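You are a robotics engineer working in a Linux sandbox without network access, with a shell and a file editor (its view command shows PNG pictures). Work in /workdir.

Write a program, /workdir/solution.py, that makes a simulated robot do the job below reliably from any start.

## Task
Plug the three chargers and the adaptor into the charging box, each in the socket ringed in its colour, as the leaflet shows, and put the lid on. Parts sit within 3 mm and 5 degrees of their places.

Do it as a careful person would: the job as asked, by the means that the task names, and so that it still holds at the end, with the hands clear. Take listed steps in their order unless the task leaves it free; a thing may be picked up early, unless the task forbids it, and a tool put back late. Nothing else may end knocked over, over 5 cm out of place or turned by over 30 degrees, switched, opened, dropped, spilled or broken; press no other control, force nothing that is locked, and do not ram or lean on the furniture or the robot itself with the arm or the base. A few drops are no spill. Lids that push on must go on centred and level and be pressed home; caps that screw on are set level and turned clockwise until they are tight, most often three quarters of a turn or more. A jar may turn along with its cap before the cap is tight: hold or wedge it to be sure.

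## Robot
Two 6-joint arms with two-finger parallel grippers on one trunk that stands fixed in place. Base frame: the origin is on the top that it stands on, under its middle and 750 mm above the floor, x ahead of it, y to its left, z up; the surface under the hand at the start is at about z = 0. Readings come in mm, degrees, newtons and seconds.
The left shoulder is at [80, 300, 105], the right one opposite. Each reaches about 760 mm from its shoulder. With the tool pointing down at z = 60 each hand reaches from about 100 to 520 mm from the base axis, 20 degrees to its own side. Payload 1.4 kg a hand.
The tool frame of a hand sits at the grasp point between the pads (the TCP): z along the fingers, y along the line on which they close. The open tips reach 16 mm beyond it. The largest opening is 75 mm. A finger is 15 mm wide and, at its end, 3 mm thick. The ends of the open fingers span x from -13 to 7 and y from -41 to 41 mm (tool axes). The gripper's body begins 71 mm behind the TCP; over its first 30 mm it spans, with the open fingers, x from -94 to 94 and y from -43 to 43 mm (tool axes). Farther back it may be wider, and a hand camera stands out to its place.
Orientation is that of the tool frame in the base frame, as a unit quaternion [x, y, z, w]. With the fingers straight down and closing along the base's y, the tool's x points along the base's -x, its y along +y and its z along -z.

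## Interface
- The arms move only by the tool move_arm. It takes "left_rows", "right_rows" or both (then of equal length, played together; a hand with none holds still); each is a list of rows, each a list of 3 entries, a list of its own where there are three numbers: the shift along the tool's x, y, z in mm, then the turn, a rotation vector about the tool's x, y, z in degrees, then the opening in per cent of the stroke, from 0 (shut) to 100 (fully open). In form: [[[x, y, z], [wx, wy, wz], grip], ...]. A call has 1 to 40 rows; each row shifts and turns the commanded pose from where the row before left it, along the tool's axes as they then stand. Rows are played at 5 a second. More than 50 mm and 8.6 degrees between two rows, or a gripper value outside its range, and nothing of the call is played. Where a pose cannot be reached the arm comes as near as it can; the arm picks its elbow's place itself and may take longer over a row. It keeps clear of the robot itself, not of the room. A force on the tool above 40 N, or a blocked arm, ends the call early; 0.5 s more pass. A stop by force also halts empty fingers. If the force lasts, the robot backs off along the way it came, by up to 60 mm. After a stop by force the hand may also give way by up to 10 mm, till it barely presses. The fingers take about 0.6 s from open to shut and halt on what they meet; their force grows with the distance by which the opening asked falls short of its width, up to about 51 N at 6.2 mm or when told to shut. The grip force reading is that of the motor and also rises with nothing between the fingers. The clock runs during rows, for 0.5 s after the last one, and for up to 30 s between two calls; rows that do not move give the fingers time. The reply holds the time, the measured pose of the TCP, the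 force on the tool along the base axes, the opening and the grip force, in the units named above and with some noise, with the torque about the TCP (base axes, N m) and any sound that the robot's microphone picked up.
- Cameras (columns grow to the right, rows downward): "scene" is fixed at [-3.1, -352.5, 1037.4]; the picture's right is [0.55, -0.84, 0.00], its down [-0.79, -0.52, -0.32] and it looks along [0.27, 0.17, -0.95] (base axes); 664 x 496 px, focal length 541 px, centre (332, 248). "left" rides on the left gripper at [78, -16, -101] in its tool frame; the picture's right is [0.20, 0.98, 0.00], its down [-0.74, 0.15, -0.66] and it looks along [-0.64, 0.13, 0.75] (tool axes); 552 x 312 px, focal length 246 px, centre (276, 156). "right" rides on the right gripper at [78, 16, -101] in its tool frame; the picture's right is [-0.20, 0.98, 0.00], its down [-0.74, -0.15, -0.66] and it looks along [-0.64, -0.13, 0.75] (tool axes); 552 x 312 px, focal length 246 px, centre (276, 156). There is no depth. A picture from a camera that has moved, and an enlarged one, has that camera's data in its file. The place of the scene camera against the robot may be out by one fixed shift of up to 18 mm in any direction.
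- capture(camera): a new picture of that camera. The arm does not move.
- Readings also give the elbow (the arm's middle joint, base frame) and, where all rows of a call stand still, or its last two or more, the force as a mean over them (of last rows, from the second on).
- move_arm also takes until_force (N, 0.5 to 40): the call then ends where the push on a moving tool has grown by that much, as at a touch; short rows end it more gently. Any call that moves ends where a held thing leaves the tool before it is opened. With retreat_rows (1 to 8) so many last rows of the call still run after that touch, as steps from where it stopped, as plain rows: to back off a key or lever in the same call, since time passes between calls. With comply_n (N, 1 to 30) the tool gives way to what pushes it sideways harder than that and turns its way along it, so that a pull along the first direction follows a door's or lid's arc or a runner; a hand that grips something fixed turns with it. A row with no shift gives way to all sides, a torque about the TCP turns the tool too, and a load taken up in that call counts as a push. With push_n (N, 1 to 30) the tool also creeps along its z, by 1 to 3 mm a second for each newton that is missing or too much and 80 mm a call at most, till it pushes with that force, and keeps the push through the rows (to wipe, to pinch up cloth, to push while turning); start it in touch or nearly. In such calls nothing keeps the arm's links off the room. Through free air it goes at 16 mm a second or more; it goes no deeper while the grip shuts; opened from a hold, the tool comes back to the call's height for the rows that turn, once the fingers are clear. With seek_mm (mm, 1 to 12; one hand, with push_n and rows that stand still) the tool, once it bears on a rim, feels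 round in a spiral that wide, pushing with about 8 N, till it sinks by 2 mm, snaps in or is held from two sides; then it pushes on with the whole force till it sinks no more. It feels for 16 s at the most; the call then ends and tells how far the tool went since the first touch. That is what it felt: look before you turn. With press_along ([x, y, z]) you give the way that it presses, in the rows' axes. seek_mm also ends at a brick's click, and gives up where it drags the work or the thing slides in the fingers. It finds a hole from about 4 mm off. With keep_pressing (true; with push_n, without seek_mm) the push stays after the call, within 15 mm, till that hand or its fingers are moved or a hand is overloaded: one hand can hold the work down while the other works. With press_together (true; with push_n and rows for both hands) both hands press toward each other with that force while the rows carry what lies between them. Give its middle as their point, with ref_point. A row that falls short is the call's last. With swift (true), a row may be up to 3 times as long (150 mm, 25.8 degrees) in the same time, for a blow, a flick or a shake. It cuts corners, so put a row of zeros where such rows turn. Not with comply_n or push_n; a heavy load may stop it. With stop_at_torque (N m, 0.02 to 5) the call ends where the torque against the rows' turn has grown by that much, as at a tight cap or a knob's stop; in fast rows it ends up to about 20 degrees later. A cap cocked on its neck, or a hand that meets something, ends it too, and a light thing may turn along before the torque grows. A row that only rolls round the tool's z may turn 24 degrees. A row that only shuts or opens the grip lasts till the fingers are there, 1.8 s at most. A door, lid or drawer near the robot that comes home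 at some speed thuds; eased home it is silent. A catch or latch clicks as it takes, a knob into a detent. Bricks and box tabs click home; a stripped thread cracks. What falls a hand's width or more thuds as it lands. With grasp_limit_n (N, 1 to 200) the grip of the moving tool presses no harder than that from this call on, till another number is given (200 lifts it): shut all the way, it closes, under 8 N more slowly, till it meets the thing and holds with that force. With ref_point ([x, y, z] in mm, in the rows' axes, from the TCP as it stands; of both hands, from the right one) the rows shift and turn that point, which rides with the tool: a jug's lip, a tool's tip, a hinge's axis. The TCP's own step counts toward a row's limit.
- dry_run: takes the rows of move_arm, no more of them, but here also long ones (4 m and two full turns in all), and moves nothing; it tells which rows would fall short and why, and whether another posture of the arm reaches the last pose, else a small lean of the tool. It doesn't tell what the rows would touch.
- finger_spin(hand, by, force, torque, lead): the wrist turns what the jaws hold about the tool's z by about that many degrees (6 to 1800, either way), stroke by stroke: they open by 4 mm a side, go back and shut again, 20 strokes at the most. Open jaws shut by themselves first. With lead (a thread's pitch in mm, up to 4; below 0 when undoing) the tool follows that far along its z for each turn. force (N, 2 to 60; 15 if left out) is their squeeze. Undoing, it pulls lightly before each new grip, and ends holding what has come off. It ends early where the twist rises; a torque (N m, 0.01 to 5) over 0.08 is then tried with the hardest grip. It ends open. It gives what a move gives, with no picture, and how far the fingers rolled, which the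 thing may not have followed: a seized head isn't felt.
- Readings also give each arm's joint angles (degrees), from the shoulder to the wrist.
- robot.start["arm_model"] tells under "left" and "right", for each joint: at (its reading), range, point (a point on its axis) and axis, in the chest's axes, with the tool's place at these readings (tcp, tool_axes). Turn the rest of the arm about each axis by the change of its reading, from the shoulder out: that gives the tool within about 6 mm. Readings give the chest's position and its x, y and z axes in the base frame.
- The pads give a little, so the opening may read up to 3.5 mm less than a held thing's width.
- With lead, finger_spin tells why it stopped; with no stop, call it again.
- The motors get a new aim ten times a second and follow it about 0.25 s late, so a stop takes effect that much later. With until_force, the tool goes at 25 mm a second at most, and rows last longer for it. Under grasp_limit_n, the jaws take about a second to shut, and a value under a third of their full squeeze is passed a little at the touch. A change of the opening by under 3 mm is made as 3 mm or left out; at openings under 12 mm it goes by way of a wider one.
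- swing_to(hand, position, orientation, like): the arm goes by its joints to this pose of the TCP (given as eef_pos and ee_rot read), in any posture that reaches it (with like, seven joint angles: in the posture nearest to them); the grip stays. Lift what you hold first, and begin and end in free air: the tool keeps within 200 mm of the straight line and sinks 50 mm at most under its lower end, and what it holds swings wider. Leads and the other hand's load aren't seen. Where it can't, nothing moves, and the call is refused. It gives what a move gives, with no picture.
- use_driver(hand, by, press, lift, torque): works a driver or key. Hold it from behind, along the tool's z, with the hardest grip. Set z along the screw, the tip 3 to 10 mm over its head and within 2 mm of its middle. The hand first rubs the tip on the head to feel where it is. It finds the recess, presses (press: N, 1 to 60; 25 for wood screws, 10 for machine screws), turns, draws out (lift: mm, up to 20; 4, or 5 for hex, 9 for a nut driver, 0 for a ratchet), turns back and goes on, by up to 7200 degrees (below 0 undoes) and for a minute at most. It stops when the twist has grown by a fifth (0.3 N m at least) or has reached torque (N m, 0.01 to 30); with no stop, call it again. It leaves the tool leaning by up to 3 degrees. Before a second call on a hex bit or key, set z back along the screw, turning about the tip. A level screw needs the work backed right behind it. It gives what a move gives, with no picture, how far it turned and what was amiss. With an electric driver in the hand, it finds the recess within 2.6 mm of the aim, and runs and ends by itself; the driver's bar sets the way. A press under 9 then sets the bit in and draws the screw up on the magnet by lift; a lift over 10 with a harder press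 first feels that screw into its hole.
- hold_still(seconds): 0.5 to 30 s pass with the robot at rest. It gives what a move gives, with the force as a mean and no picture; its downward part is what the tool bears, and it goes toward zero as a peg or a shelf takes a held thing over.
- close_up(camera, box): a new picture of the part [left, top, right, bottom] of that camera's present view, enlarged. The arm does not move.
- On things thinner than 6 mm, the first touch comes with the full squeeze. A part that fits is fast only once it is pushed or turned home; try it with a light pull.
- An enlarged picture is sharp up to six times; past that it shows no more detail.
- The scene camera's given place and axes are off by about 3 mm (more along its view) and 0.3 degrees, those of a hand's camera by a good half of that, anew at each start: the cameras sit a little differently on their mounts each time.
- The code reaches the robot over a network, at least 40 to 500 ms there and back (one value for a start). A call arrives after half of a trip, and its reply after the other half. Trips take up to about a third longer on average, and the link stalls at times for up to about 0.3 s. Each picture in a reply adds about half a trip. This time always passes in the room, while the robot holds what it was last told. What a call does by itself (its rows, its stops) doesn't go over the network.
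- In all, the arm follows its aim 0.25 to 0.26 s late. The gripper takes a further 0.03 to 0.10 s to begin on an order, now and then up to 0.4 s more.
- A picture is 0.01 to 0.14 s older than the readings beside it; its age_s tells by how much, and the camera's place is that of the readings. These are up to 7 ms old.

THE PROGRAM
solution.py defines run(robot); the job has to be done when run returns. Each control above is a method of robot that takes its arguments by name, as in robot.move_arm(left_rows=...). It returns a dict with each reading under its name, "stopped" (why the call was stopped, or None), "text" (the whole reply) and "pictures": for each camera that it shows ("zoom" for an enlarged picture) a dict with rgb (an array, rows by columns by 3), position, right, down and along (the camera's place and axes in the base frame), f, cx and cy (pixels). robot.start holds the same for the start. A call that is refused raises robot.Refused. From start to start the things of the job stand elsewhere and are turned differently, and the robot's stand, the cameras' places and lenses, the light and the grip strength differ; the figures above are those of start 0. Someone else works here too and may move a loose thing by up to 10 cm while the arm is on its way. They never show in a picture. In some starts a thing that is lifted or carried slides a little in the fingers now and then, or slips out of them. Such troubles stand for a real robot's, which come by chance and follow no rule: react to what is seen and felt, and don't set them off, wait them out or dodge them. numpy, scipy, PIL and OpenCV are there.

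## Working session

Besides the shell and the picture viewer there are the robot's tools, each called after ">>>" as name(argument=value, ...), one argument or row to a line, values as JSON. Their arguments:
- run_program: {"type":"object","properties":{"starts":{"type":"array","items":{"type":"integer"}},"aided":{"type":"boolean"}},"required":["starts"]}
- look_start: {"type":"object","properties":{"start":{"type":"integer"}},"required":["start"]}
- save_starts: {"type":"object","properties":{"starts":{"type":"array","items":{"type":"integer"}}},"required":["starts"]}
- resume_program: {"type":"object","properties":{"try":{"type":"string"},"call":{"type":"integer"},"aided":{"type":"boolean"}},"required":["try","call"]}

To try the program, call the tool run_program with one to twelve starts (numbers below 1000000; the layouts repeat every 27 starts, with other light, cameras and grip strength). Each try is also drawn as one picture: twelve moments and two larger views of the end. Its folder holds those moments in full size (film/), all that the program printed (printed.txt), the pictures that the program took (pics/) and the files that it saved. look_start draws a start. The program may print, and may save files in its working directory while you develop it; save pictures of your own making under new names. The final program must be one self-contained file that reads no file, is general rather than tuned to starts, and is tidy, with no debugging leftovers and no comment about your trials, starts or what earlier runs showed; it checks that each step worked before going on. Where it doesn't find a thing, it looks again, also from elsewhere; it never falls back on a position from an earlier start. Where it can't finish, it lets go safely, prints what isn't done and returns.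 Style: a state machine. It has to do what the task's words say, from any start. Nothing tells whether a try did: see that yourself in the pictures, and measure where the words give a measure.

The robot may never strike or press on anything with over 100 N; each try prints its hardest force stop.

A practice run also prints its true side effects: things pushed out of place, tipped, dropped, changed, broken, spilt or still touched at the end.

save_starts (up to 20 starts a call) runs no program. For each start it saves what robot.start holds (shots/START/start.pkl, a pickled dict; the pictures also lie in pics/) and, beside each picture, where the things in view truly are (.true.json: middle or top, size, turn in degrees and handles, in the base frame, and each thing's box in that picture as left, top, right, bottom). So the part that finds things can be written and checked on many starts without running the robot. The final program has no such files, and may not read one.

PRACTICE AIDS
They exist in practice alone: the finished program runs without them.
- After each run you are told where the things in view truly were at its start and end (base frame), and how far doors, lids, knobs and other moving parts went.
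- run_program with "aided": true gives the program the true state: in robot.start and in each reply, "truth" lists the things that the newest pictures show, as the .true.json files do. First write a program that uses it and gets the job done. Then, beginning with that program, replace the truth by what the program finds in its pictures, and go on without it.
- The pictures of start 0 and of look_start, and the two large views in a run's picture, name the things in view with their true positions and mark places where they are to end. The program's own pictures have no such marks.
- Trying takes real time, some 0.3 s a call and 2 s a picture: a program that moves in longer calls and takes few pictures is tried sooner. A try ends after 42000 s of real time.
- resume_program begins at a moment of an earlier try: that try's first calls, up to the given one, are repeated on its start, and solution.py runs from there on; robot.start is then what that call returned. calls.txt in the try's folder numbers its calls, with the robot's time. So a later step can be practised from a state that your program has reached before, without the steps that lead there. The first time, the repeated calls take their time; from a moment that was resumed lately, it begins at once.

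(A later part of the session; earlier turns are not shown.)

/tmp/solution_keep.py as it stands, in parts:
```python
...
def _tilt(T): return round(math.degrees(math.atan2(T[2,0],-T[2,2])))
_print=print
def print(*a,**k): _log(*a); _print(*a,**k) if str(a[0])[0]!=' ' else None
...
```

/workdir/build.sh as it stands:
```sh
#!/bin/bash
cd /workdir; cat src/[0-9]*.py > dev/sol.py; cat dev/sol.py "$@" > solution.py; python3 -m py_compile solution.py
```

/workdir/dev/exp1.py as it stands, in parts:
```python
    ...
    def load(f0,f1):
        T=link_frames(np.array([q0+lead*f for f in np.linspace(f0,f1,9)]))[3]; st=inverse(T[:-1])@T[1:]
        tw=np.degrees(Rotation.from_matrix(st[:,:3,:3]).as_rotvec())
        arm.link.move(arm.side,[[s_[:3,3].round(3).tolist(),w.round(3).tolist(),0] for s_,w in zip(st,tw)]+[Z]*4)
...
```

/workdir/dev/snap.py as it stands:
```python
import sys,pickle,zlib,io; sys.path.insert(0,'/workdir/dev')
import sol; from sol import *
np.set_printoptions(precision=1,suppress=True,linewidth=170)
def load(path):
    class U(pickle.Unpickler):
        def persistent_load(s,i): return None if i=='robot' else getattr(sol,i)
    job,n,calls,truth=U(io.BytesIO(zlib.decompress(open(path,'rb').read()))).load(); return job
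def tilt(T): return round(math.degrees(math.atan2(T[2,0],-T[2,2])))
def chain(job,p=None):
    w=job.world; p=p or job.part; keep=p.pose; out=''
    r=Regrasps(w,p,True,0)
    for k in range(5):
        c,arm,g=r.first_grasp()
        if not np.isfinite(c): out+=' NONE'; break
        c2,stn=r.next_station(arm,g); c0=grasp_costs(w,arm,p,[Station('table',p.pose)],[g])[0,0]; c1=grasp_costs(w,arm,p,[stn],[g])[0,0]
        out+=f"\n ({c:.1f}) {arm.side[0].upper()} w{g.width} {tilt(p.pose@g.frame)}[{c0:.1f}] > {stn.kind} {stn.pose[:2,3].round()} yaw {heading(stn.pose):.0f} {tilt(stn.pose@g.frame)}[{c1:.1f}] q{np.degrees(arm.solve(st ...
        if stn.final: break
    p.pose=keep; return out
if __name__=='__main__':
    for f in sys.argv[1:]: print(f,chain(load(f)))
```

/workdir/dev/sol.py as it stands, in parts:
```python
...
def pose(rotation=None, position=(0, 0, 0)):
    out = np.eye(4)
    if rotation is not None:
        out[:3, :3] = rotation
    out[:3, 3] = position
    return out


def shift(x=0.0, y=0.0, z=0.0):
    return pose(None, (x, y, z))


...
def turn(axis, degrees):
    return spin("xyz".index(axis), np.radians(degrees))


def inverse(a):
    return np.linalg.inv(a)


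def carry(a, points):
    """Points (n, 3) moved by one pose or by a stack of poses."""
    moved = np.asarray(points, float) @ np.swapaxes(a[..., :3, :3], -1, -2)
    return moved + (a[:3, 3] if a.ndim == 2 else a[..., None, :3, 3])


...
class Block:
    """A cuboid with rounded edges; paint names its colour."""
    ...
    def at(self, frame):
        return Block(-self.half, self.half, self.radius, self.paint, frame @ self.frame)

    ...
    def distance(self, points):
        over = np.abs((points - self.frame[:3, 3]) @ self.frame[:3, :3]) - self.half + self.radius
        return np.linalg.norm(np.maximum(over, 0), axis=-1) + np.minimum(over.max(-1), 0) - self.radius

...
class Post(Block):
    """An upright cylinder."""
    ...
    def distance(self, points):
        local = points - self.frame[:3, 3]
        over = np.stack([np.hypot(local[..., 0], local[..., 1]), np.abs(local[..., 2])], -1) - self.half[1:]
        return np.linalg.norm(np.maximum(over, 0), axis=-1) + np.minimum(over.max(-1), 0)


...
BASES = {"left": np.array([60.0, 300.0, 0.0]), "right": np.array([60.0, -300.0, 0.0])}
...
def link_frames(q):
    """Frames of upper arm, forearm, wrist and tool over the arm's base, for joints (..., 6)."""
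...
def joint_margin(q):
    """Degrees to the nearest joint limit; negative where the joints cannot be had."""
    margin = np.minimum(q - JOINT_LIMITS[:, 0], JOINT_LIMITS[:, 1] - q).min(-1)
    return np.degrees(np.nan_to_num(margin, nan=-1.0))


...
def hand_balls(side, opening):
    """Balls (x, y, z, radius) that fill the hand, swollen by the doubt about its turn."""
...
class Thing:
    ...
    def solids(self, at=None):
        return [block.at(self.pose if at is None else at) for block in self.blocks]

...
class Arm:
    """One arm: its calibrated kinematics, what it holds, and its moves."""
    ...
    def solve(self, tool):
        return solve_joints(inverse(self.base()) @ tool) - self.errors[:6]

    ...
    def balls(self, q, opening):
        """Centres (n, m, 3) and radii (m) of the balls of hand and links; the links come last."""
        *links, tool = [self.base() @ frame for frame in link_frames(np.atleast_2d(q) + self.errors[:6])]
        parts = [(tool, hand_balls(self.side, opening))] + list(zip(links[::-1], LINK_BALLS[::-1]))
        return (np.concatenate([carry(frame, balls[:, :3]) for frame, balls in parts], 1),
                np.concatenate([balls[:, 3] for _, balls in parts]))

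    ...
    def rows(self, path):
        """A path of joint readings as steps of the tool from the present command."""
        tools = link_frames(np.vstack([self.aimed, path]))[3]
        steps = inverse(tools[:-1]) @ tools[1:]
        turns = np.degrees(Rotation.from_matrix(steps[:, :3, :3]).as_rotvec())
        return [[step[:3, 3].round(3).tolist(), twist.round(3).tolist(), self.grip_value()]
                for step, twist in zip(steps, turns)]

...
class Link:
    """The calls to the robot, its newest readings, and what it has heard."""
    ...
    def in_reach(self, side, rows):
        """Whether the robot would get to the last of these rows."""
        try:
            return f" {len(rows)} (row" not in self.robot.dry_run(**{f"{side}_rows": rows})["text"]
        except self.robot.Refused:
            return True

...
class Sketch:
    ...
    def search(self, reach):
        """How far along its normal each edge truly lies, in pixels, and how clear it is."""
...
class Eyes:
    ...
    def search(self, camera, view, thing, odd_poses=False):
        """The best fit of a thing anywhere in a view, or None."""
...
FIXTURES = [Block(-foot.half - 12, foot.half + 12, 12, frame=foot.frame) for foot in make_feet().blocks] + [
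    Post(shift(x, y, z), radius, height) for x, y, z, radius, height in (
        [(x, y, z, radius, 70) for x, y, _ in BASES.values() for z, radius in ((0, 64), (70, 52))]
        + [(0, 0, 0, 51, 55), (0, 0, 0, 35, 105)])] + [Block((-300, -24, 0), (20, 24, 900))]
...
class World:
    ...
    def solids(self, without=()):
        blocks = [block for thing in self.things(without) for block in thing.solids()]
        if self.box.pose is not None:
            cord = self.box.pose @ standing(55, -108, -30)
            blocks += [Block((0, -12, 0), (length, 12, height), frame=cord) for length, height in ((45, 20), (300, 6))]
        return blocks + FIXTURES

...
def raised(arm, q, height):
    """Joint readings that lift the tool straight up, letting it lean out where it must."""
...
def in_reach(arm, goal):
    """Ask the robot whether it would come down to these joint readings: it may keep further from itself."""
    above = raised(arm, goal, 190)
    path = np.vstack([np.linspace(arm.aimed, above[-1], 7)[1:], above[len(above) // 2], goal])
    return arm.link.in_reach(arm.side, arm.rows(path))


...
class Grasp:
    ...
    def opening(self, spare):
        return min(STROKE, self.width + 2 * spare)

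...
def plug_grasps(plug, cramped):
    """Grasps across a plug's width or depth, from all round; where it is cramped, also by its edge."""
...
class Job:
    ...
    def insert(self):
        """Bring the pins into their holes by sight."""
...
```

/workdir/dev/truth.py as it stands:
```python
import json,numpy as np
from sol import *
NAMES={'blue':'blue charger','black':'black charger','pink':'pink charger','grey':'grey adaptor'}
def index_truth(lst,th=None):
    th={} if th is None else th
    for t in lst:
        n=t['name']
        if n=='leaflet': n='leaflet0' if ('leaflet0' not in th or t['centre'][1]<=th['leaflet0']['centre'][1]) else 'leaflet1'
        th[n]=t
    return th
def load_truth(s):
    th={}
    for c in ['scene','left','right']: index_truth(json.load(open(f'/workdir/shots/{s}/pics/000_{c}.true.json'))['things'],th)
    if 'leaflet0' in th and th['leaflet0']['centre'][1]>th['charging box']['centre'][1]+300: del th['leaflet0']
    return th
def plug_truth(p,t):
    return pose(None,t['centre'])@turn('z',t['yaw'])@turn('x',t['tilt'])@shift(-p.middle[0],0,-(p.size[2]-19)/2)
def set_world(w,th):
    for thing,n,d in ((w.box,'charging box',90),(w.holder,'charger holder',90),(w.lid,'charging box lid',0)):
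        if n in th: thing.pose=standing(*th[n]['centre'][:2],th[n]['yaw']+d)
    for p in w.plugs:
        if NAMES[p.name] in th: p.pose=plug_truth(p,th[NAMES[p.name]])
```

```bash
cd /workdir; ./build.sh dev/tail.py; cat dev/why.py; cat dev/plantest.py; grep -n "==\|!!\|dry" runs/031_start8/log.txt | sed -n 18,75p | cut -c1-170
```

```text
from fake import *
import cv2
cells=[]
for a in sys.argv[1:]:
    s,n=a.split(':'); s=int(s)
    w,arms=setup(s); p=[p for p in w.plugs if p.name==n][0]
    for o in w.plugs[:w.plugs.index(p)]: w.plugged_in(o,inverse(w.box.pose)@w.seats(o)[0])
    G=plug_grasps(p); best=[]
    for arm in arms.values():
        T=p.pose@np.array([g.frame for g in G]); q=arm.solve(T); m=np.minimum(joint_margin(q),joint_margin(arm.solve(shift(z=35)@T)))
        for k in np.flatnonzero((m>-6)&(np.abs(T[:,2,1])<.45)&(T[:,2,2]<-.4)):
            r,h=w.room(arm,q[k],G[k].opening(4.5),[p])
            P,R=arm.balls(q[k],G[k].opening(4.5)); D=np.array([b.distance(P[0,:-6])-R[:-6] for b in w.solids([p])]); i,j=np.unravel_index(D.argmin(),D.shape)
            best.append((round(min(r[0],h[0],m[k]-2),1),arm.side,G[k].width,tilt(T[k]),'m',round(m[k]),'r',round(r[0],1),round(D.min(),1),'blk',w.solids([p])[i].frame[:3,3].round().tolist(),'ball',carry(inverse(T[k]),P[0,j]).round().tolist(),np.degrees(q[k]).round().tolist()))
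    print(s,n,p.centre(),heading(p.pose),p.face()); [print('  ',str(b).replace('np.float64','').replace('np.int64','')) for b in sorted(best)[::-1][:3]]
    im=np.full((450,450,3),255,np.uint8); c=p.centre()
    for b in w.solids():
        uv=((c[:2]-b.corners()[:,:2])[:,::-1]*1.1+225).astype(np.int32); cv2.polylines(im,[cv2.convexHull(uv)],True,(0,0,0))
    cv2.putText(im,f'{s} {n}',(5,15),0,.5,(0,0,255)); cells.append(im)
cv2.imwrite('/workdir/view/a.png',np.hstack(cells))
from fake import *
for s in map(int,sys.argv[1:]):
    w,arms=setup(s)
    out=f'{s} by{w.table.box[1]:.0f}:'; t0=time.time()
    for p in w.plugs+[w.lid]:
        if p.pose is None: out+=f' |{p.name[:3]} ?'; continue
        out+=f' |{p.name[:3]}'
        for k in range(5):
            for wt,lw,fair in Regrasps.EFFORTS:
                r=Regrasps(w,p,wt,lw); c,arm,g=r.first_grasp()
                if c<fair: break
            out+='*'*(lw>0)
            if not np.isfinite(c): out+=' NONE'; p.pose=w.seats(p)[0]; break
            c2,stn=r.next_station(arm,g)
            out+=(f'({c:.0f})' if k==0 else '')+f" {arm.side[0].upper()}{'' if p is w.lid else 'W' if g.width==p.size[0] else 'T'}{tilt(p.pose@g.frame)}>{stn.kind[0]}{tilt(stn.pose@g.frame)}"; p.pose=stn.pose
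            if stn.final: break
    print(out,f'{time.time()-t0:.0f}s',flush=True)
109:[130] == choose  t=254 real=280
110:[130] == inspect  t=254 real=283
113:[134] == choose  t=266 real=293
114:[135] == take black right w40 tilt -8 q[-23.  23.  10.  51.   6. -44.] t=266 real=298
121:[146] == bring  t=289 real=312
122:[147] == set_down table [ 481. -460.   17.] tilt -9 q[-21.  39. -15.  57.   3. -20.] t=289 real=318
126:[154] == choose  t=308 real=332
127:[154] == inspect  t=308 real=334
129:[157] == choose  t=316 real=340
130:[158] == take black right w40 tilt -48 q[-28.  13.  36.  -5.  19. -19.] t=316 real=343
137:[168] == bring  t=339 real=358
138:[169] == set_down holder [ 318. -358.   26.] tilt 41 q[-38.  27.  17.  73.  31.  45.] t=339 real=362
144:[180] == choose  t=364 real=386
145:[180] == inspect  t=364 real=387
148:[184] == choose  t=371 real=394
149:[185] == take black right w40 tilt -15 q[-12.  -1.  31.  56. -15.  79.] t=371 real=397
157:[196] == bring  t=392 real=410
158:[197] == insert socket [271. -82.  35.] tilt -14 q[46.  5. 23. 50. -9. 45.] t=392 real=413
176:[213] == push_home  t=420 real=446
180:[220] == check_plug  t=436 real=464
182:[221] == next_part  t=436 real=465
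183:[221] == choose  t=436 real=465
184:[221] == inspect  t=436 real=476
186:[224] == choose  t=453 real=487
187:[225]    dry right hand would fall short: row 8 (row 8: the arm would meet the robot's body; short by 86.0 mm and 0.0 degrees; no clear posture reaches the last po
188:[225] == choose  t=453 real=510
189:[225] !! SETBACK the pink part cannot be taken where it lies
190:[225] == withdraw  t=453 real=523
191:[229] == choose  t=483 real=532
192:[229] == survey  t=483 real=532
199:[244] == scout  t=513 real=578
223:[288] !! SETBACK not found: pink
224:[288] == withdraw  t=644 real=689
225:[292] == choose  t=651 real=694
226:[292] == survey  t=651 real=694
228:[296] == choose  t=656 real=700
229:[296] == inspect  t=656 real=715
231:[299] == choose  t=676 real=726
232:[299] !! SETBACK the pink part cannot be taken where it lies
233:[299] == withdraw  t=676 real=742
234:[303] == choose  t=696 real=753
235:[303] == survey  t=696 real=753
242:[318] == scout  t=726 real=797
252:[341] == choose  t=797 real=865
253:[341] == inspect  t=797 real=877
255:[345] == choose  t=827 real=893
256:[345] !! SETBACK the pink part cannot be taken where it lies
257:[345] == withdraw  t=827 real=905
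258:[349] == choose  t=847 real=915
259:[349] == survey  t=847 real=915
266:[364] == scout  t=877 real=957
269:[371] == choose  t=902 real=974
270:[371] == inspect  t=902 real=986
272:[374] == choose  t=924 real=998
273:[375]    dry right hand would fall short: row 8 (row 8: the arm would meet the robot's body; short by 75.0 mm and 0.0 degrees; no clear posture reaches the last po
274:[375] == choose  t=924 real=1018
275:[375] !! SETBACK the pink part cannot be taken where it lies
276:[375] == withdraw  t=924 real=1031
```

View /workdir/runs/031_start8/film.png

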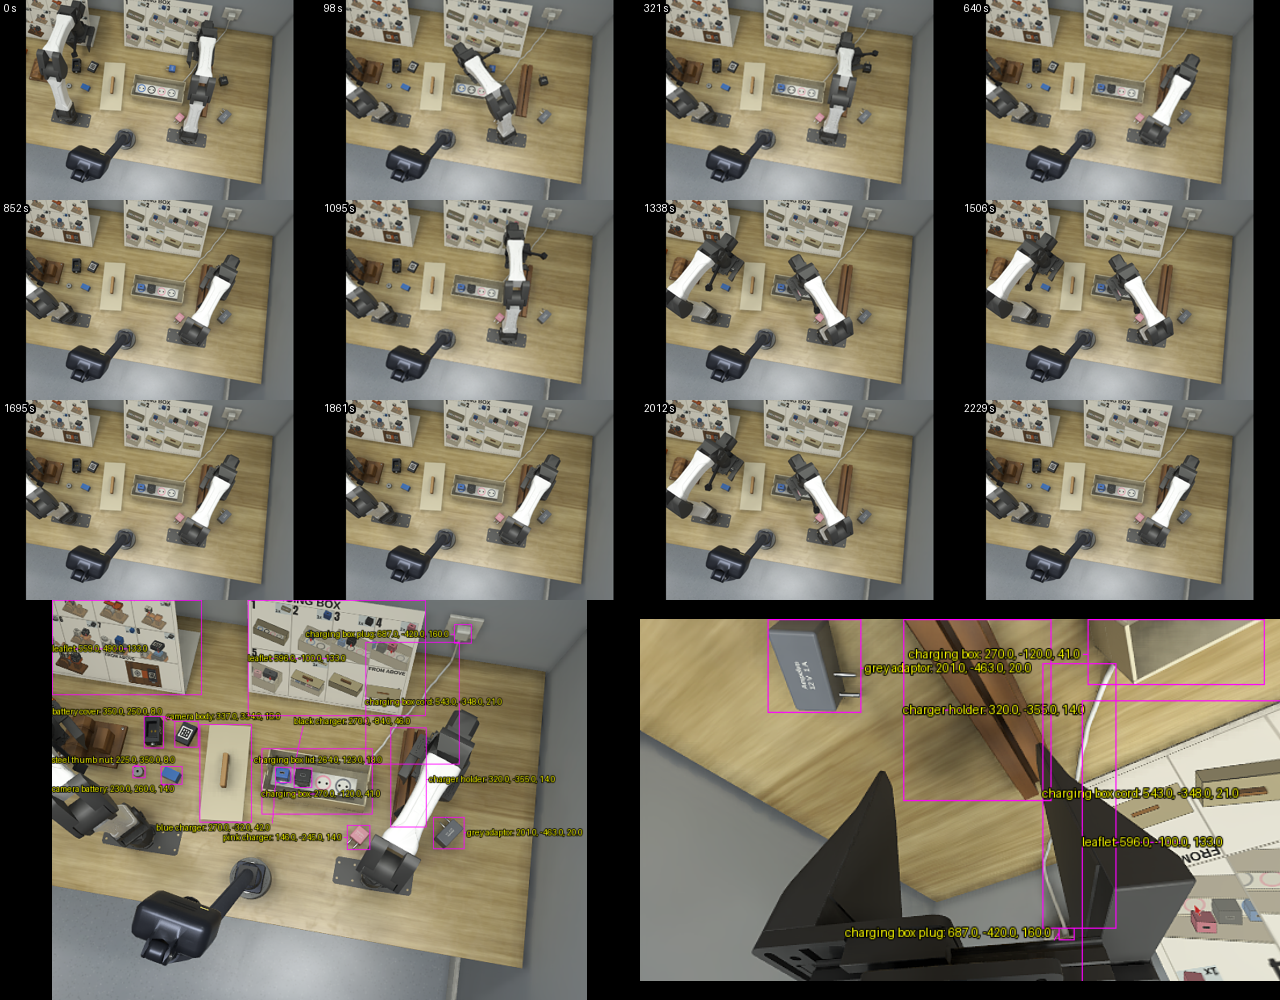

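```bash
cd /workdir/dev; cat fake.py | head -60; sed -i 's/G=plug_grasps(p); best=\[\]/G=plug_grasps(p,True); best=[]/; s/\[::-1\]\[:3\]\]/[::-1] [:4]]; [print("  ",str(b).replace("np.float64","").replace("np.int64","")) for b in sorted(b for b in best if b[1]=="left")[::-1][:4]]/' why.py; python3 why.py 8:pink 15:blue
```

```text
import sys,json,pickle,time; sys.path.insert(0,'/workdir/dev')
import sol; from sol import *
np.set_printoptions(precision=1,suppress=True,linewidth=170)
from truth import *
class FakeTable:
    def __init__(s): pass
    def room(s,p):
        far=np.where(p[...,1]>s.leaf[1]-210-40,s.leaf[0]-100,700)
        return np.minimum((far+.42*p[...,2]-p[...,0])*.92,p[...,1]-(s.box[1]-570))
    def is_bare(s,p): return True
    def bare_spots(s,r): return np.array([(x,y) for x in range(0,600,20) for y in range(int(s.box[1])-500,int(s.box[1])+300,20)],float)
sol.TableMap=FakeTable
class FL:
    def __init__(s,st): s.readings=dict(st)
def setq(arm,q):
    T=pose(None,BASES[arm.side])@link_frames(q)[3]; arm.link.readings[arm.side+'_eef_pos']=T[:3,3]; arm.link.readings[arm.side+'_ee_rot']=Rotation.from_matrix(T[:3,:3]).as_quat(); arm.aimed=q
def tilt(T): return round(math.degrees(math.atan2(T[2,0],-T[2,2])))
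def setup(s):
    st=pickle.load(open(f'/workdir/shots/{s}/start.pkl','rb')); link=FL(st); arms={a:Arm(link,a) for a in BASES}; w=World(arms)
    th=load_truth(s); set_world(w,th); w.table.box=th['charging box']['centre']; w.table.leaf=th.get('leaflet0',{'centre':[w.table.box[0]+320,w.table.box[1]+50]})['centre']
    for a in arms.values(): setq(a,a.home)
    return w,arms
8 pink [ 154.1 -249.9   14. ] 59.00000000000001 back
   ((0.3), 'right', (36), -20, 'm', 17, 'r', (0.3), (0.3), 'blk', [60.0, -300.0, 105.0], 'ball', [-7.0, -30.0, -80.0], [34.0, -44.0, 62.0, 63.0, -18.0, 64.0])
   ((-1.0), 'right', (36), -12, 'm', 17, 'r', (-1.0), (-1.0), 'blk', [216.0, -120.0, 41.0], 'ball', [-54.0, 31.0, -42.0], [26.0, -40.0, 61.0, 62.0, -10.0, 56.0])
   ((-1.5), 'right', (36), -16, 'm', 17, 'r', (-1.5), (-1.5), 'blk', [60.0, -300.0, 35.0], 'ball', [-2.0, -31.0, -42.0], [32.0, -42.0, 62.0, 63.0, -14.0, 62.0])
   ((-2.6), 'right', (36), -24, 'm', 16, 'r', (-2.6), (-2.6), 'blk', [60.0, -300.0, 105.0], 'ball', [-7.0, -30.0, -80.0], [41.0, -45.0, 63.0, 64.0, -23.0, 71.0])
   ((-16.6), 'left', (36), 20, 'm', -5, 'r', (-16.6), (-16.6), 'blk', [60.0, -300.0, 35.0], 'ball', [-41.0, 33.0, -54.0], [-89.0, 53.0, -35.0, 61.0, 17.0, 123.0])
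   ((-16.8), 'left', (36), 20, 'm', -5, 'r', (-16.8), (-16.8), 'blk', [60.0, -300.0, 35.0], 'ball', [-29.0, 33.0, -54.0], [-90.0, 52.0, -32.0, 59.0, 17.0, 123.0])
   ((-16.9), 'left', (36), 24, 'm', -5, 'r', (-16.9), (-16.9), 'blk', [60.0, -300.0, 35.0], 'ball', [-41.0, 33.0, -54.0], [-90.0, 51.0, -29.0, 55.0, 21.0, 123.0])
   ((-16.9), 'left', (36), -40, 'm', 26, 'r', (-16.9), (-14.6), 'blk', [60.0, -300.0, 35.0], 'ball', [-3.0, -33.0, -54.0], [-87.0, 52.0, -33.0, 46.0, 32.0, -48.0])
15 blue [382.  129.6  13. ] -39.0 back
   ((12.7), 'left', (34), 0, 'm', 21, 'r', (22.3), (22.3), 'blk', [324.0, 80.0, 41.0], 'ball', [-4.0, 32.0, -54.0], [-21.0, 26.0, 5.0, 59.0, -0.0, -72.0])
   ((12.3), 'left', (34), -4, 'm', 22, 'r', (19.2), (19.2), 'blk', [324.0, 80.0, 41.0], 'ball', [-4.0, 32.0, -54.0], [-23.0, 24.0, 6.0, 58.0, 4.0, -74.0])
   ((12.2), 'left', (34), 4, 'm', 20, 'r', (25.4), (25.4), 'blk', [324.0, 80.0, 41.0], 'ball', [-3.0, 32.0, -54.0], [-19.0, 27.0, 4.0, 60.0, -4.0, -70.0])
   ((11.9), 'left', (34), -8, 'm', 23, 'r', (16.2), (16.2), 'blk', [324.0, 80.0, 41.0], 'ball', [-4.0, 32.0, -54.0], [-25.0, 23.0, 7.0, 57.0, 8.0, -76.0])
   ((12.7), 'left', (34), 0, 'm', 21, 'r', (22.3), (22.3), 'blk', [324.0, 80.0, 41.0], 'ball', [-4.0, 32.0, -54.0], [-21.0, 26.0, 5.0, 59.0, -0.0, -72.0])
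   ((12.3), 'left', (34), -4, 'm', 22, 'r', (19.2), (19.2), 'blk', [324.0, 80.0, 41.0], 'ball', [-4.0, 32.0, -54.0], [-23.0, 24.0, 6.0, 58.0, 4.0, -74.0])
   ((12.2), 'left', (34), 4, 'm', 20, 'r', (25.4), (25.4), 'blk', [324.0, 80.0, 41.0], 'ball', [-3.0, 32.0, -54.0], [-19.0, 27.0, 4.0, 60.0, -4.0, -70.0])
   ((11.9), 'left', (34), -8, 'm', 23, 'r', (16.2), (16.2), 'blk', [324.0, 80.0, 41.0], 'ball', [-4.0, 32.0, -54.0], [-25.0, 23.0, 7.0, 57.0, 8.0, -76.0])
```

```bash
cd /workdir; ls runs/031_start8/snap_22*; cat dev/resume.sh; cat > dev/extra.py <<'EOF'
def _patch(job):
    def st():
        w=job.world; p=job.part; G=plug_grasps(p,True); out=[]
        real=[b for b in w.solids([p]) if b not in FIXTURES]
        for arm in job.arms.values():
            T=p.pose@np.array([g.frame for g in G]); q=arm.solve(T); m=np.minimum(joint_margin(q),joint_margin(arm.solve(shift(z=35)@T)))
            C=[]
            for k in np.flatnonzero((m>1)&(np.abs(T[:,2,1])<.45)&(T[:,2,2]<-.4)):
                P,R=arm.balls(q[k],G[k].opening(4.5)); P,R=P[0,:-6],R[:-6]
                a=min((b.distance(P)-R).min() for b in real); f=min((b.distance(P)-R).min() for b in FIXTURES); h=(P[:,2]-R).min()
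                if a>-3 and f>-30 and h>0: C.append((f,a,k))
            C.sort(reverse=True); res=[]
            for f,a,k in C[:70]:
                arm.opening=G[k].opening(4.5); ok=in_reach(arm,q[k]); res.append(ok)
                if ok:
                    arm.opening=75; out.append(f'{arm.side} t{_tilt(T[k])} fix {f:.0f} real {a:.1f} c{G[k].cost} open75 {in_reach(arm,q[k])} q{np.degrees(q[k]).round()}')
            arm.opening=75
            out.append(f'{arm.side} {len(C)} '+''.join('+' if r else '-' for r in res))
        _print('\n'.join(out[:14]+out[-8:]))
    return st
EOF
dev/resume.sh runs/031_start8/snap_224_choose.bin dev/extra.py
```

```text
runs/031_start8/snap_220_check_plug.bin
runs/031_start8/snap_221_choose.bin
runs/031_start8/snap_221_inspect.bin
runs/031_start8/snap_221_next_part.bin
runs/031_start8/snap_224_choose.bin
runs/031_start8/snap_225_choose.bin
runs/031_start8/snap_225_withdraw.bin
runs/031_start8/snap_229_choose.bin
runs/031_start8/snap_229_survey.bin
#!/bin/bash
# usage: dev/resume.sh runs/010_start1/snap_048_insert.bin [extra.py] -> builds solution.py that resumes from this snapshot
cd /workdir; echo "_SNAP='$(base64 -w0 $1)'" > /tmp/snap.py; shift; ./build.sh dev/tail.py /tmp/snap.py "$@"
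```

>>> resume_program(
  try="031_start8",
  call=224,
  aided=true,
)

```text
start 8: the program ran to its end; ended at 499 s after 91 calls; force stops 0; side effects: none; picture: runs/033_start8/film.png
truly, at the start (base frame, mm): blue charger middle [409.0, -161.0, 13.0], turned 0.0 degrees; black charger middle [393.0, -442.0, 17.0], turned -68.0 degrees; pink charger middle [146.0, -245.0, 14.0], turned 59.0 degrees; grey adaptor middle [201.0, -463.0, 20.0], turned -35.0 degrees; charging box lid middle [264.0, 123.0, 18.0], turned 7.0 degrees; camera body middle [337.0, 334.0, 18.0], turned -78.0 degrees; battery cover middle [350.0, 250.0, 8.0], turned -105.0 degrees; charger holder middle [320.0, -355.0, 14.0], turned -90.0 degrees; charging box cord middle [543.0, -348.0, 21.0]; camera battery middle [230.0, 260.0, 14.0], turned -15.0 degrees; steel thumb nut middle [225.0, 350.0, 8.0], turned 90.0 degrees; charging box middle [270.0, -120.0, 41.0], turned -90.0 degrees; leaflet middle [559.0, 490.0, 133.0], turned -90.0 degrees; leaflet middle [596.0, -100.0, 133.0], turned -90.0 degrees; charging box plug middle [687.0, -420.0, 160.0], turned -90.0 degrees; camera bracket middle [356.0, 688.0, 9.0], turned -96.0 degrees
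truly, at the end (base frame, mm): blue charger middle [270.0, -32.0, 42.0], turned 90.0 degrees; black charger middle [270.0, -84.0, 46.0], turned -90.0 degrees; pink charger middle [146.0, -245.0, 14.0], turned 59.0 degrees; grey adaptor middle [201.0, -463.0, 20.0], turned -35.0 degrees; charging box lid middle [264.0, 123.0, 18.0], turned 7.0 degrees; charging box middle [270.0, -120.0, 41.0], turned -90.0 degrees; charger holder middle [320.0, -355.0, 14.0], turned -90.0 degrees; steel thumb nut middle [225.0, 350.0, 8.0], turned 90.0 degrees; camera body middle [337.0, 334.0, 18.0], turned -78.0 degrees; camera battery middle [230.0, 260.0, 14.0], turned -15.0 degrees; battery cover middle [350.0, 250.0, 8.0], turned -105.0 degrees; leaflet middle [559.0, 490.0, 133.0], turned -90.0 degrees; charging box cord middle [543.0, -348.0, 21.0]; leaflet middle [596.0, -100.0, 133.0], turned -90.0 degrees
left 21 ---------------------
right 81 ----------------------------------------------------------------------
left 21 ---------------------
right 81 ----------------------------------------------------------------------
```

```bash
cd /workdir; cat > dev/extra.py <<'EOF'
def _patch(job):
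    def st():
        w=job.world; p=job.part; G=plug_grasps(p,True); out=[]
        real=[b for b in w.solids([p]) if b not in FIXTURES]
        for arm in job.arms.values():
            C=[]
            for lean,yaw in itertools.product((0,8,-8,16,-16),(0,12,-12,24,-24)):
                sk=shift(z=8)@turn('x',lean)@turn('z',yaw)@shift(z=-8)
                T=p.pose@np.array([g.frame for g in G])@sk; q=arm.solve(T); m=np.minimum(joint_margin(q),joint_margin(arm.solve(shift(z=35)@T)))
                k=np.flatnonzero((m>1)&(np.abs(T[:,2,1])<.45)&(T[:,2,2]<-.4))
                if not len(k): continue
                op=36+9+0.3*abs(lean)+0.4*abs(yaw)
                P,R=arm.balls(q[k],op); P,R=P[:,:-6],R[:-6]
                a=np.min([(b.distance(P)-R).min(1) for b in real],0); f=np.min([(b.distance(P)-R).min(1) for b in FIXTURES],0); h=(P[...,2]-R).min(1)
                C+=[(f[i],a[i],lean,yaw,op,G[k[i]].cost,_tilt(T[k[i]]),q[k[i]]) for i in np.flatnonzero((a>1)&(f>-10)&(h>1))]
            C.sort(key=lambda c:-c[0]); res=[]
            for f,a,lean,yaw,op,c,t,q in C[:120:2]:
                arm.opening=op; ok=in_reach(arm,q); res.append(ok)
                if ok:
                    arm.opening=75; out.append(f'{arm.side} lean {lean} yaw {yaw} t{t} fix {f:.0f} real {a:.1f} c{c} open75 {in_reach(arm,q)} q{np.degrees(q).round()}')
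            arm.opening=75
            out.append(f'{arm.side} {len(C)} '+''.join('+' if r else '-' for r in res)+str([round(c[0]) for c in C[:120:20]]))
        _print('\n'.join(out[:12]+out[-8:]))
    return st
EOF
dev/resume.sh runs/031_start8/snap_224_choose.bin dev/extra.py
```

```text
(no output)
```

>>> resume_program(
  try="031_start8",
  call=224,
  aided=true,
)

```text
start 8: the program ran to its end; ended at 510 s after 110 calls; force stops 0; side effects: none; picture: runs/034_start8/film.png
truly, at the start (base frame, mm): blue charger middle [409.0, -161.0, 13.0], turned 0.0 degrees; black charger middle [393.0, -442.0, 17.0], turned -68.0 degrees; pink charger middle [146.0, -245.0, 14.0], turned 59.0 degrees; grey adaptor middle [201.0, -463.0, 20.0], turned -35.0 degrees; charging box lid middle [264.0, 123.0, 18.0], turned 7.0 degrees; camera body middle [337.0, 334.0, 18.0], turned -78.0 degrees; battery cover middle [350.0, 250.0, 8.0], turned -105.0 degrees; charger holder middle [320.0, -355.0, 14.0], turned -90.0 degrees; charging box cord middle [543.0, -348.0, 21.0]; camera battery middle [230.0, 260.0, 14.0], turned -15.0 degrees; steel thumb nut middle [225.0, 350.0, 8.0], turned 90.0 degrees; charging box middle [270.0, -120.0, 41.0], turned -90.0 degrees; leaflet middle [559.0, 490.0, 133.0], turned -90.0 degrees; leaflet middle [596.0, -100.0, 133.0], turned -90.0 degrees; charging box plug middle [687.0, -420.0, 160.0], turned -90.0 degrees; camera bracket middle [356.0, 688.0, 9.0], turned -96.0 degrees
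truly, at the end (base frame, mm): blue charger middle [270.0, -32.0, 42.0], turned 90.0 degrees; black charger middle [270.0, -84.0, 46.0], turned -90.0 degrees; pink charger middle [146.0, -245.0, 14.0], turned 59.0 degrees; grey adaptor middle [201.0, -463.0, 20.0], turned -35.0 degrees; charging box lid middle [264.0, 123.0, 18.0], turned 7.0 degrees; charging box middle [270.0, -120.0, 41.0], turned -90.0 degrees; charger holder middle [320.0, -355.0, 14.0], turned -90.0 degrees; steel thumb nut middle [225.0, 350.0, 8.0], turned 90.0 degrees; camera body middle [337.0, 334.0, 18.0], turned -78.0 degrees; wrist cuff middle [235.0, 640.0, 44.0], turned -82.0 degrees; camera battery middle [230.0, 260.0, 14.0], turned -15.0 degrees; battery cover middle [350.0, 250.0, 8.0], turned -105.0 degrees; camera bracket middle [356.0, 688.0, 9.0], turned -96.0 degrees; marker block middle [240.0, 735.0, 16.0], turned -100.0 degrees; leaflet middle [559.0, 490.0, 133.0], turned -90.0 degrees; charging box cord middle [543.0, -348.0, 21.0]
left 99 --------------------------------------------------[3, -1, -4, -6, -8]
right 477 ------------------------------------------------------------[9, 5, 3, 2, 1, 0]
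left 99 --------------------------------------------------[3, -1, -4, -6, -8]
right 477 ------------------------------------------------------------[9, 5, 3, 2, 1, 0]
```

```bash
cd /workdir; cat > dev/exp5.py <<'EOF'

def run(robot):
    import pickle
    link=Link(robot); arm=Arm(link,'right'); rng=np.random.default_rng(2); out=[]
    base=BASES['right']
    while len(out)<700:
        az=rng.uniform(-30,70); yaw=rng.uniform(-115,115); tilt=rng.uniform(-35,35); z=rng.choice([rng.uniform(15,40),rng.uniform(-10,90)]); lean=rng.uniform(-20,20)
        arm.opening=rng.choice([0,40,40,75])
        def tool(r): return pose(None,base)@turn('z',az)@shift(r,0,z)@turn('z',yaw)@turn('y',180+tilt)@turn('x',lean)
        rs=np.arange(230,60,-4.0)[:37]
        Q=arm.solve(np.array([tool(r) for r in rs]))
        ok=joint_margin(Q)>1
        n=len(ok) if ok.all() else int(np.argmin(ok))
        if n<12: continue
        up=raised(arm,Q[0],190)[-1]
        path=np.vstack([(arm.aimed+up)/2,up,Q[:n]])
        if len(out)%50==0: path=np.vstack([path[:2],Q[:n:3],Q[:n:3][::-1]])
        try: t=robot.dry_run(right_rows=arm.rows(path))['text']
        except robot.Refused as e: t='refused '+str(e)
        if len(out)%50==0 and len(out)<150: print(len(path),t[:200])
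        out.append((Q[:n],t if len(out)%50 else '',arm.opening))
    pickle.dump(out,open('guard.pkl','wb'))
EOF
./build.sh dev/exp5.py
```

```text
(no output)
```

>>> run_program(
  starts=[8],
  aided=true,
)

```text
start 8: the program ran to its end; ended at 344 s after 700 calls; force stops 0; side effects: none; picture: runs/035_start8/film.png
truly, at the start (base frame, mm): blue charger middle [409.0, -161.0, 13.0], turned 0.0 degrees; black charger middle [393.0, -442.0, 17.0], turned -68.0 degrees; pink charger middle [146.0, -245.0, 14.0], turned 59.0 degrees; grey adaptor middle [201.0, -463.0, 20.0], turned -35.0 degrees; charging box lid middle [264.0, 123.0, 18.0], turned 7.0 degrees; camera body middle [337.0, 334.0, 18.0], turned -78.0 degrees; battery cover middle [350.0, 250.0, 8.0], turned -105.0 degrees; charger holder middle [320.0, -355.0, 14.0], turned -90.0 degrees; charging box cord middle [543.0, -348.0, 21.0]; camera battery middle [230.0, 260.0, 14.0], turned -15.0 degrees; steel thumb nut middle [225.0, 350.0, 8.0], turned 90.0 degrees; charging box middle [270.0, -120.0, 41.0], turned -90.0 degrees; leaflet middle [559.0, 490.0, 133.0], turned -90.0 degrees; leaflet middle [596.0, -100.0, 133.0], turned -90.0 degrees; charging box plug middle [687.0, -420.0, 160.0], turned -90.0 degrees; camera bracket middle [356.0, 688.0, 9.0], turned -96.0 degrees
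truly, at the end (base frame, mm): blue charger middle [409.0, -161.0, 13.0], turned 0.0 degrees; black charger middle [393.0, -442.0, 17.0], turned -68.0 degrees; pink charger middle [146.0, -245.0, 14.0], turned 59.0 degrees; grey adaptor middle [201.0, -463.0, 20.0], turned -35.0 degrees; charging box lid middle [264.0, 123.0, 18.0], turned 7.0 degrees; camera body middle [337.0, 334.0, 18.0], turned -78.0 degrees; battery cover middle [350.0, 250.0, 8.0], turned -105.0 degrees; charger holder middle [320.0, -355.0, 14.0], turned -90.0 degrees; charging box cord middle [543.0, -348.0, 21.0]; camera battery middle [230.0, 260.0, 14.0], turned -15.0 degrees; steel thumb nut middle [225.0, 350.0, 8.0], turned 90.0 degrees; charging box middle [270.0, -120.0, 41.0], turned -90.0 degrees; leaflet middle [559.0, 490.0, 133.0], turned -90.0 degrees; leaflet middle [596.0, -100.0, 133.0], turned -90.0 degrees; charging box plug middle [687.0, -420.0, 160.0], turned -90.0 degrees; camera bracket middle [356.0, 688.0, 9.0], turned -96.0 degrees
28 every row is in reach
28 right hand would fall short: row 11, 12, 13, 14, 15, 16, 17, 18, 19, 20 (row 11: the arm would meet the robot's body; short by 8.0 mm and 0.0 degrees; another posture of the arm reaches the last pose)
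28 right hand would fall short: row 13, 14, 15, 16, 17, 18 (row 13: the arm would meet the robot's body; short by 14.0 mm and 0.0 degrees; another posture of the arm reaches the last pose)
```

```bash
cd /workdir; ./build.sh dev/tail.py; cd dev; cat > guard.py <<'EOF'
import sys,re,pickle; sys.path.insert(0,'/workdir/dev')
from sol import *
np.set_printoptions(precision=1,suppress=True,linewidth=190)
D=[(q,t,75) for q,t in pickle.load(open('/workdir/runs/032_start2/guard.pkl','rb'))]+pickle.load(open('/workdir/runs/035_start8/guard.pkl','rb'))
B=[];O=[]
for Q,t,o in D:
    m=re.search(r"\(row (\d+): the arm would meet the robot's body",t)
    if m and int(m[1])>3: k=int(m[1])-3; B.append((Q[k]+Q[k-1])/2); O.append(o)
B=np.array(B);O=np.array(O,float)
base=pose(None,BASES['right'])
F=[base@f for f in link_frames(B)]; T=F[3]
EOF
cat > /tmp/g2.py <<'EOF'
import sys; sys.path.insert(0,'/workdir/dev')
from guard import *
print(len(B))
for name,op in (('true',O),('75',O*0+75),('0',O*0)):
    d=np.zeros(len(B))
    for o in np.unique(op):
        hb=hand_balls('right',o); k=op==o; P=carry(T[k],hb[:,:3]); d[k]=np.min([(b.distance(P)-hb[:,3]).min(1) for b in FIXTURES],0)
    print(name,[(o,np.percentile(d[366:][O[366:]==o],[10,25,50,75,90])) for o in (0,40,75)])
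# generic sphere model
def seg(P,a,b):
    ab=b-a; t=(((P-a)*ab).sum(-1)/(ab*ab).sum(-1)).clip(0,1); return np.linalg.norm(P-a-t[...,None]*ab,axis=-1)
def parts(x):
    S=x[:4*NS].reshape(NS,4); o=x[4*NS:]
    C=np.vstack([S[:,:3],S[:NM,:3]*(1,-1,1)]); R=np.r_[S[:,3],S[:NM,3]]
    P=carry(T,C)
    plate=Block((60-o[0],-300-o[1],-100),(60+o[0],-300+o[1],o[2])).distance(P)
    post=Post(shift(60,-300,-100),o[3],100+o[4]).distance(P)
    sh=np.linalg.norm(P-F[0][:,None,:3,3],axis=-1)-o[5]
    up=seg(P,F[0][:,None,:3,3],F[1][:,None,:3,3])-o[6]
    pole=np.hypot(P[...,0],P[...,1])-o[7]
    return np.stack([plate,post,sh,up,pole],-1)-R[:,None]
NM=5
S0=[(0,38,10,20),(-8,45,-60,25),(-80,45,-60,25),(-20,40,-15,20),(-44,10,-120,40),(88,18,-112,25),(-44,0,-170,45),(30,9,-120,12)]
NS=len(S0); x0=np.r_[np.ravel(S0),36,100,8,45,100,45,35,35]
def res(x,s): 
    d=parts(x).reshape(len(B),-1); m=d.min(1); return np.r_[m-s*np.log(np.exp(-(d-m[:,None])/s).sum(1)),0.03*(x-x0)]
x=x0
for s in (3,1,0.3):
    x=least_squares(res,x,args=(s,),loss='soft_l1',f_scale=2,max_nfev=60).x
    d=parts(x); print(s,np.percentile(d.min((1,2)),[2,10,25,50,75,90,98]))
print(x[:4*NS].reshape(NS,4),x[4*NS:]); i,j=np.unravel_index(d.reshape(len(B),-1).argmin(1),d.shape[1:]); H=np.zeros(d.shape[1:],int); np.add.at(H,(i,j),1); print(H.T)
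print([(o,np.percentile(d.min((1,2))[O==o],[10,50,90])) for o in (0,40,75)])
EOF
time python3 /tmp/g2.py
```

```text
993
true [(0, array([-2.4,  3.4, 17. , 26.5, 31.9])), (40, array([-4.4,  2.2, 13.1, 20.9, 25.1])), (75, array([-9.1, -2.1,  4.1,  9.6, 14.6]))]
75 [(0, array([-7.1, -1.6,  4.3,  9.2, 14.6])), (40, array([-9.4, -2.1,  3.8,  9.7, 16.2])), (75, array([-9.1, -2.1,  4.1,  9.6, 14.6]))]
0 [(0, array([-2.4,  3.4, 17. , 26.5, 31.9])), (40, array([-4.4,  2.9, 15.8, 26.1, 32.2])), (75, array([-2.3,  2.6, 20.5, 27.6, 31.5]))]
3 [-8.  -3.1 -0.7  1.3  3.   4.5  6.5]
1 [-8.4 -4.1 -1.7  0.2  1.9  3.3  5.8]
0.3 [-8.4 -4.2 -1.9  0.1  1.8  3.2  5.6]
[[  -0.7   46.5  -40.9   33.7]
 [  -3.5   52.9  -64.5   34.7]
 [ -51.5   27.1  -61.1   59.9]
 [  -8.    34.3   -9.    37.7]
 [-123.3   51.1 -133.5   44. ]
 [  84.9   19.3 -113.8   37.4]
 [ -44.     0.  -170.    45. ]
 [  69.    11.2 -117.2   37.6]] [ 16.3  83.2  53.6  19.  100.   23.9  21.3  -8.3]
[[ 19  19  43  47   2  31   0   2  21  33  26  29   1]
 [  0   3   0   0   0   0   0   0   1   3   0   1   0]
 [ 20  87  30   7   0 112   0  30  34 127  27  15   0]
 [  0   1   0   0   0 206   0   9   1   0   0   0   0]
 [  0   0   0   0   2   0   0   0   0   0   0   0   4]]
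[(0, array([-3.9,  0.2,  3.4])), (40, array([-3.6,  0.2,  3.3])), (75, array([-4.4,  0. ,  3.2]))]
real	0m20.678s
user	0m34.800s
sys	0m0.088s
```

```bash
cd /workdir/dev; cat > /tmp/g3.py <<'EOF'
import sys; sys.path.insert(0,'/workdir/dev')
from guard import *
def seg(P,a,b):
    ab=b-a; t=(((P-a)*ab).sum(-1)/(ab*ab).sum(-1)).clip(0,1); return np.linalg.norm(P-a-t[...,None]*ab,axis=-1)
def parts(x):
    S=x[:4*NS].reshape(NS,4); o=x[4*NS:]
    C=np.vstack([S[:,:3],S[:NM,:3]*(1,-1,1)]); R=np.r_[S[:,3],S[:NM,3]]
    P=carry(T,C)
    plate=Block((60-o[0],-300-o[1],-100),(60+o[0],-300+o[1],o[2])).distance(P)
    post=Block((60-o[3],-300-o[4],-100),(60+o[3],-300+o[4],o[5])).distance(P)
    sh=np.linalg.norm(P-carry(F[0],[(o[8],0,o[9])]),axis=-1)-o[6]
    up=seg(P,F[0][:,None,:3,3],F[1][:,None,:3,3])-o[7]
    return np.stack([plate,post,sh,up],-1)-R[:,None]
best=None
rng=np.random.default_rng(0)
for trial in range(4):
  NM=3
  S0=[(0,38,5,15),(-8,45,-60,20),(-60,40,-60,30),(88,18,-112,25),(-44,0,-130,45)]
  NS=len(S0); x0=np.r_[np.ravel(S0),36,100,[8,30,50,20][trial],35,35,70,35,30,0,0]
  def res(x,s): 
    d=parts(x).reshape(len(B),-1); m=d.min(1); return np.r_[m-s*np.log(np.exp(-(d-m[:,None])/s).sum(1)),0.05*(x-x0)]
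  x=x0
  for s in (3,1,0.3):
    x=least_squares(res,x,args=(s,),loss='soft_l1',f_scale=2,max_nfev=50).x
  d=parts(x); print(trial,np.percentile(d.min((1,2)),[2,10,25,50,75,90,98]))
  print(x[:4*NS].reshape(NS,4).round().tolist(),x[4*NS:]); i,j=np.unravel_index(d.reshape(len(B),-1).argmin(1),d.shape[1:]); H=np.zeros(d.shape[1:],int); np.add.at(H,(i,j),1); print(H.T.tolist())
EOF
time python3 /tmp/g3.py
```

```text
0 [-8.1 -4.2 -2.   0.   2.   3.7  7.6]
[[-8.0, 34.0, -19.0, 47.0], [-3.0, 52.0, -63.0, 41.0], [-55.0, 31.0, -63.0, 62.0], [81.0, 18.0, -119.0, 43.0], [-28.0, -35.0, -140.0, 36.0]] [ 11.1  79.7  54.6  11.   30.  113.2  14.8  18.1   8.3  42.3]
[[66, 29, 45, 31, 0, 43, 48, 28], [0, 2, 0, 18, 0, 0, 2, 0], [0, 2, 1, 130, 0, 0, 2, 0], [18, 94, 24, 210, 5, 33, 139, 23]]
1 [-8.1 -4.2 -2.   0.1  2.   3.8  7.8]
[[-8.0, 34.0, -19.0, 48.0], [-3.0, 52.0, -63.0, 42.0], [-56.0, 31.0, -63.0, 63.0], [81.0, 18.0, -119.0, 44.0], [-26.0, -38.0, -139.0, 33.0]] [ 10.5  79.3  54.1 -12.6  32.2 123.7  13.3  17.4   9.3  42.3]
[[66, 30, 45, 32, 0, 44, 50, 27], [0, 0, 0, 5, 0, 0, 0, 0], [0, 2, 1, 131, 0, 0, 3, 0], [18, 97, 24, 217, 5, 32, 141, 23]]
2 [-8.1 -4.2 -2.   0.   2.   3.7  7.6]
[[-8.0, 34.0, -19.0, 47.0], [-3.0, 52.0, -63.0, 41.0], [-55.0, 31.0, -63.0, 62.0], [81.0, 18.0, -119.0, 43.0], [-29.0, -34.0, -140.0, 37.0]] [ 11.1  79.7  54.6  11.   30.  113.2  14.8  18.1   8.3  42.3]
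[[66, 29, 45, 31, 0, 43, 48, 28], [0, 2, 0, 18, 0, 0, 2, 0], [0, 2, 1, 130, 0, 0, 2, 0], [18, 94, 24, 210, 5, 33, 139, 23]]
3 [-8.1 -4.2 -2.   0.   2.   3.7  7.6]
[[-8.0, 34.0, -19.0, 47.0], [-3.0, 52.0, -63.0, 41.0], [-55.0, 31.0, -63.0, 62.0], [81.0, 18.0, -119.0, 43.0], [-29.0, -34.0, -140.0, 37.0]] [ 11.1  79.7  54.6  11.   30.  113.2  14.7  18.1   8.4  42.3]
[[66, 29, 45, 31, 0, 43, 48, 28], [0, 2, 0, 18, 0, 0, 2, 0], [0, 2, 1, 130, 0, 0, 2, 0], [18, 94, 24, 210, 5, 33, 139, 23]]
real	0m30.706s
user	1m0.724s
sys	0m0.056s
```

```bash
cd /workdir/dev; cat > /tmp/g4.py <<'EOF'
import sys; sys.path.insert(0,'/workdir/dev')
from guard import *
def parts(x):
    S=x[:4*NS].reshape(NS,4); o=x[4*NS:]
    C=np.vstack([S[:,:3],S[:NM,:3]*(1,-1,1)]); R=np.r_[S[:,3],S[:NM,3]]
    P=carry(T,C)
    plate=Block((60-o[0],-300-o[1],-100),(60+o[0],-300+o[1],o[2])).distance(P)
    up=Block((0,0,o[4]),(0,0,264)).distance(carry(inverse(F[0])@T,C))-o[3]
    return np.stack([plate,up],-1)-R[:,None]
NM=3
S0=[(-8,34,-19,47),(-3,52,-63,41),(-55,31,-63,62),(81,18,-119,45)]
NS=len(S0); x0=np.r_[np.ravel(S0),11,80,55,18,0]
def res(x,s): 
    d=parts(x).reshape(len(B),-1); m=d.min(1); return np.r_[m-s*np.log(np.exp(-(d-m[:,None])/s).sum(1)),0.05*(x-x0)]
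x=x0
for s in (1,0.3):
    x=least_squares(res,x,args=(s,),loss='soft_l1',f_scale=2,max_nfev=50).x
d=parts(x.round()); print(np.percentile(d.min((1,2)),[2,10,25,50,75,90,98]))
print(x[:4*NS].reshape(NS,4).round().tolist(),x[4*NS:])
m=d.min((1,2))
for i in list(np.argsort(m)[:6])+list(np.argsort(m)[-8:]): print(np.degrees(B[i]).round(),T[i,:3,3].round(),m[i].round(),np.unravel_index(d[i].argmin(),d[i].shape))
EOF
time python3 /tmp/g4.py
```

```text
[-8.9 -4.4 -2.   0.3  2.2  3.8  8. ]
[[-8.0, 34.0, -19.0, 47.0], [-4.0, 51.0, -64.0, 43.0], [-55.0, 29.0, -63.0, 64.0], [83.0, 18.0, -118.0, 44.0]] [10.8 79.4 53.8 18.5  2. ]
[-96.  25.  49.  55.  20.  23.] [ 123. -393.  -25.] -31.0 (np.int64(4), np.int64(0))
[-9. 16. 64. 48. 21. 25.] [ 102. -229.  -24.] -25.0 (np.int64(4), np.int64(0))
[ 70. -15.  69.  45. -28. -34.] [ 179. -264.   -5.] -16.0 (np.int64(2), np.int64(0))
[74. 22. 42. 65. -5. -6.] [ 104. -213.   -2.] -16.0 (np.int64(0), np.int64(0))
[ 31. -45.  66.  59. -28.  48.] [ 164. -296.   20.] -15.0 (np.int64(3), np.int64(0))
[-90. -11.  52.  72.  24.  45.] [ 156. -384.   64.] -15.0 (np.int64(6), np.int64(0))
[59. -5. 40. 76.  3.  8.] [ 101. -201.   68.] 12.0 (np.int64(3), np.int64(1))
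[37.  3. 44. 69.  7. 44.] [ 120. -191.   34.] 13.0 (np.int64(4), np.int64(0))
[ 52. -11.  42.  77.   0.  16.] [ 111. -214.   74.] 15.0 (np.int64(0), np.int64(0))
[46.  8. 39. 76. 11. 13.] [ 101. -196.   54.] 15.0 (np.int64(4), np.int64(0))
[ 84.  -2.  34.  53.   1. -15.] [ 93. -75.  47.] 54.0 (np.int64(3), np.int64(1))
[ 95.  15.  30.  69. -25. -52.] [ 144. -101.   48.] 62.0 (np.int64(0), np.int64(0))
[ 90.  18.  44.  41. -34. -68.] [186. -87. -13.] 71.0 (np.int64(2), np.int64(0))
[ 96.  -4.  26.  70.  -6. -72.] [ 93. -65.  97.] 92.0 (np.int64(0), np.int64(0))
real	0m1.065s
user	0m1.958s
sys	0m0.036s
```

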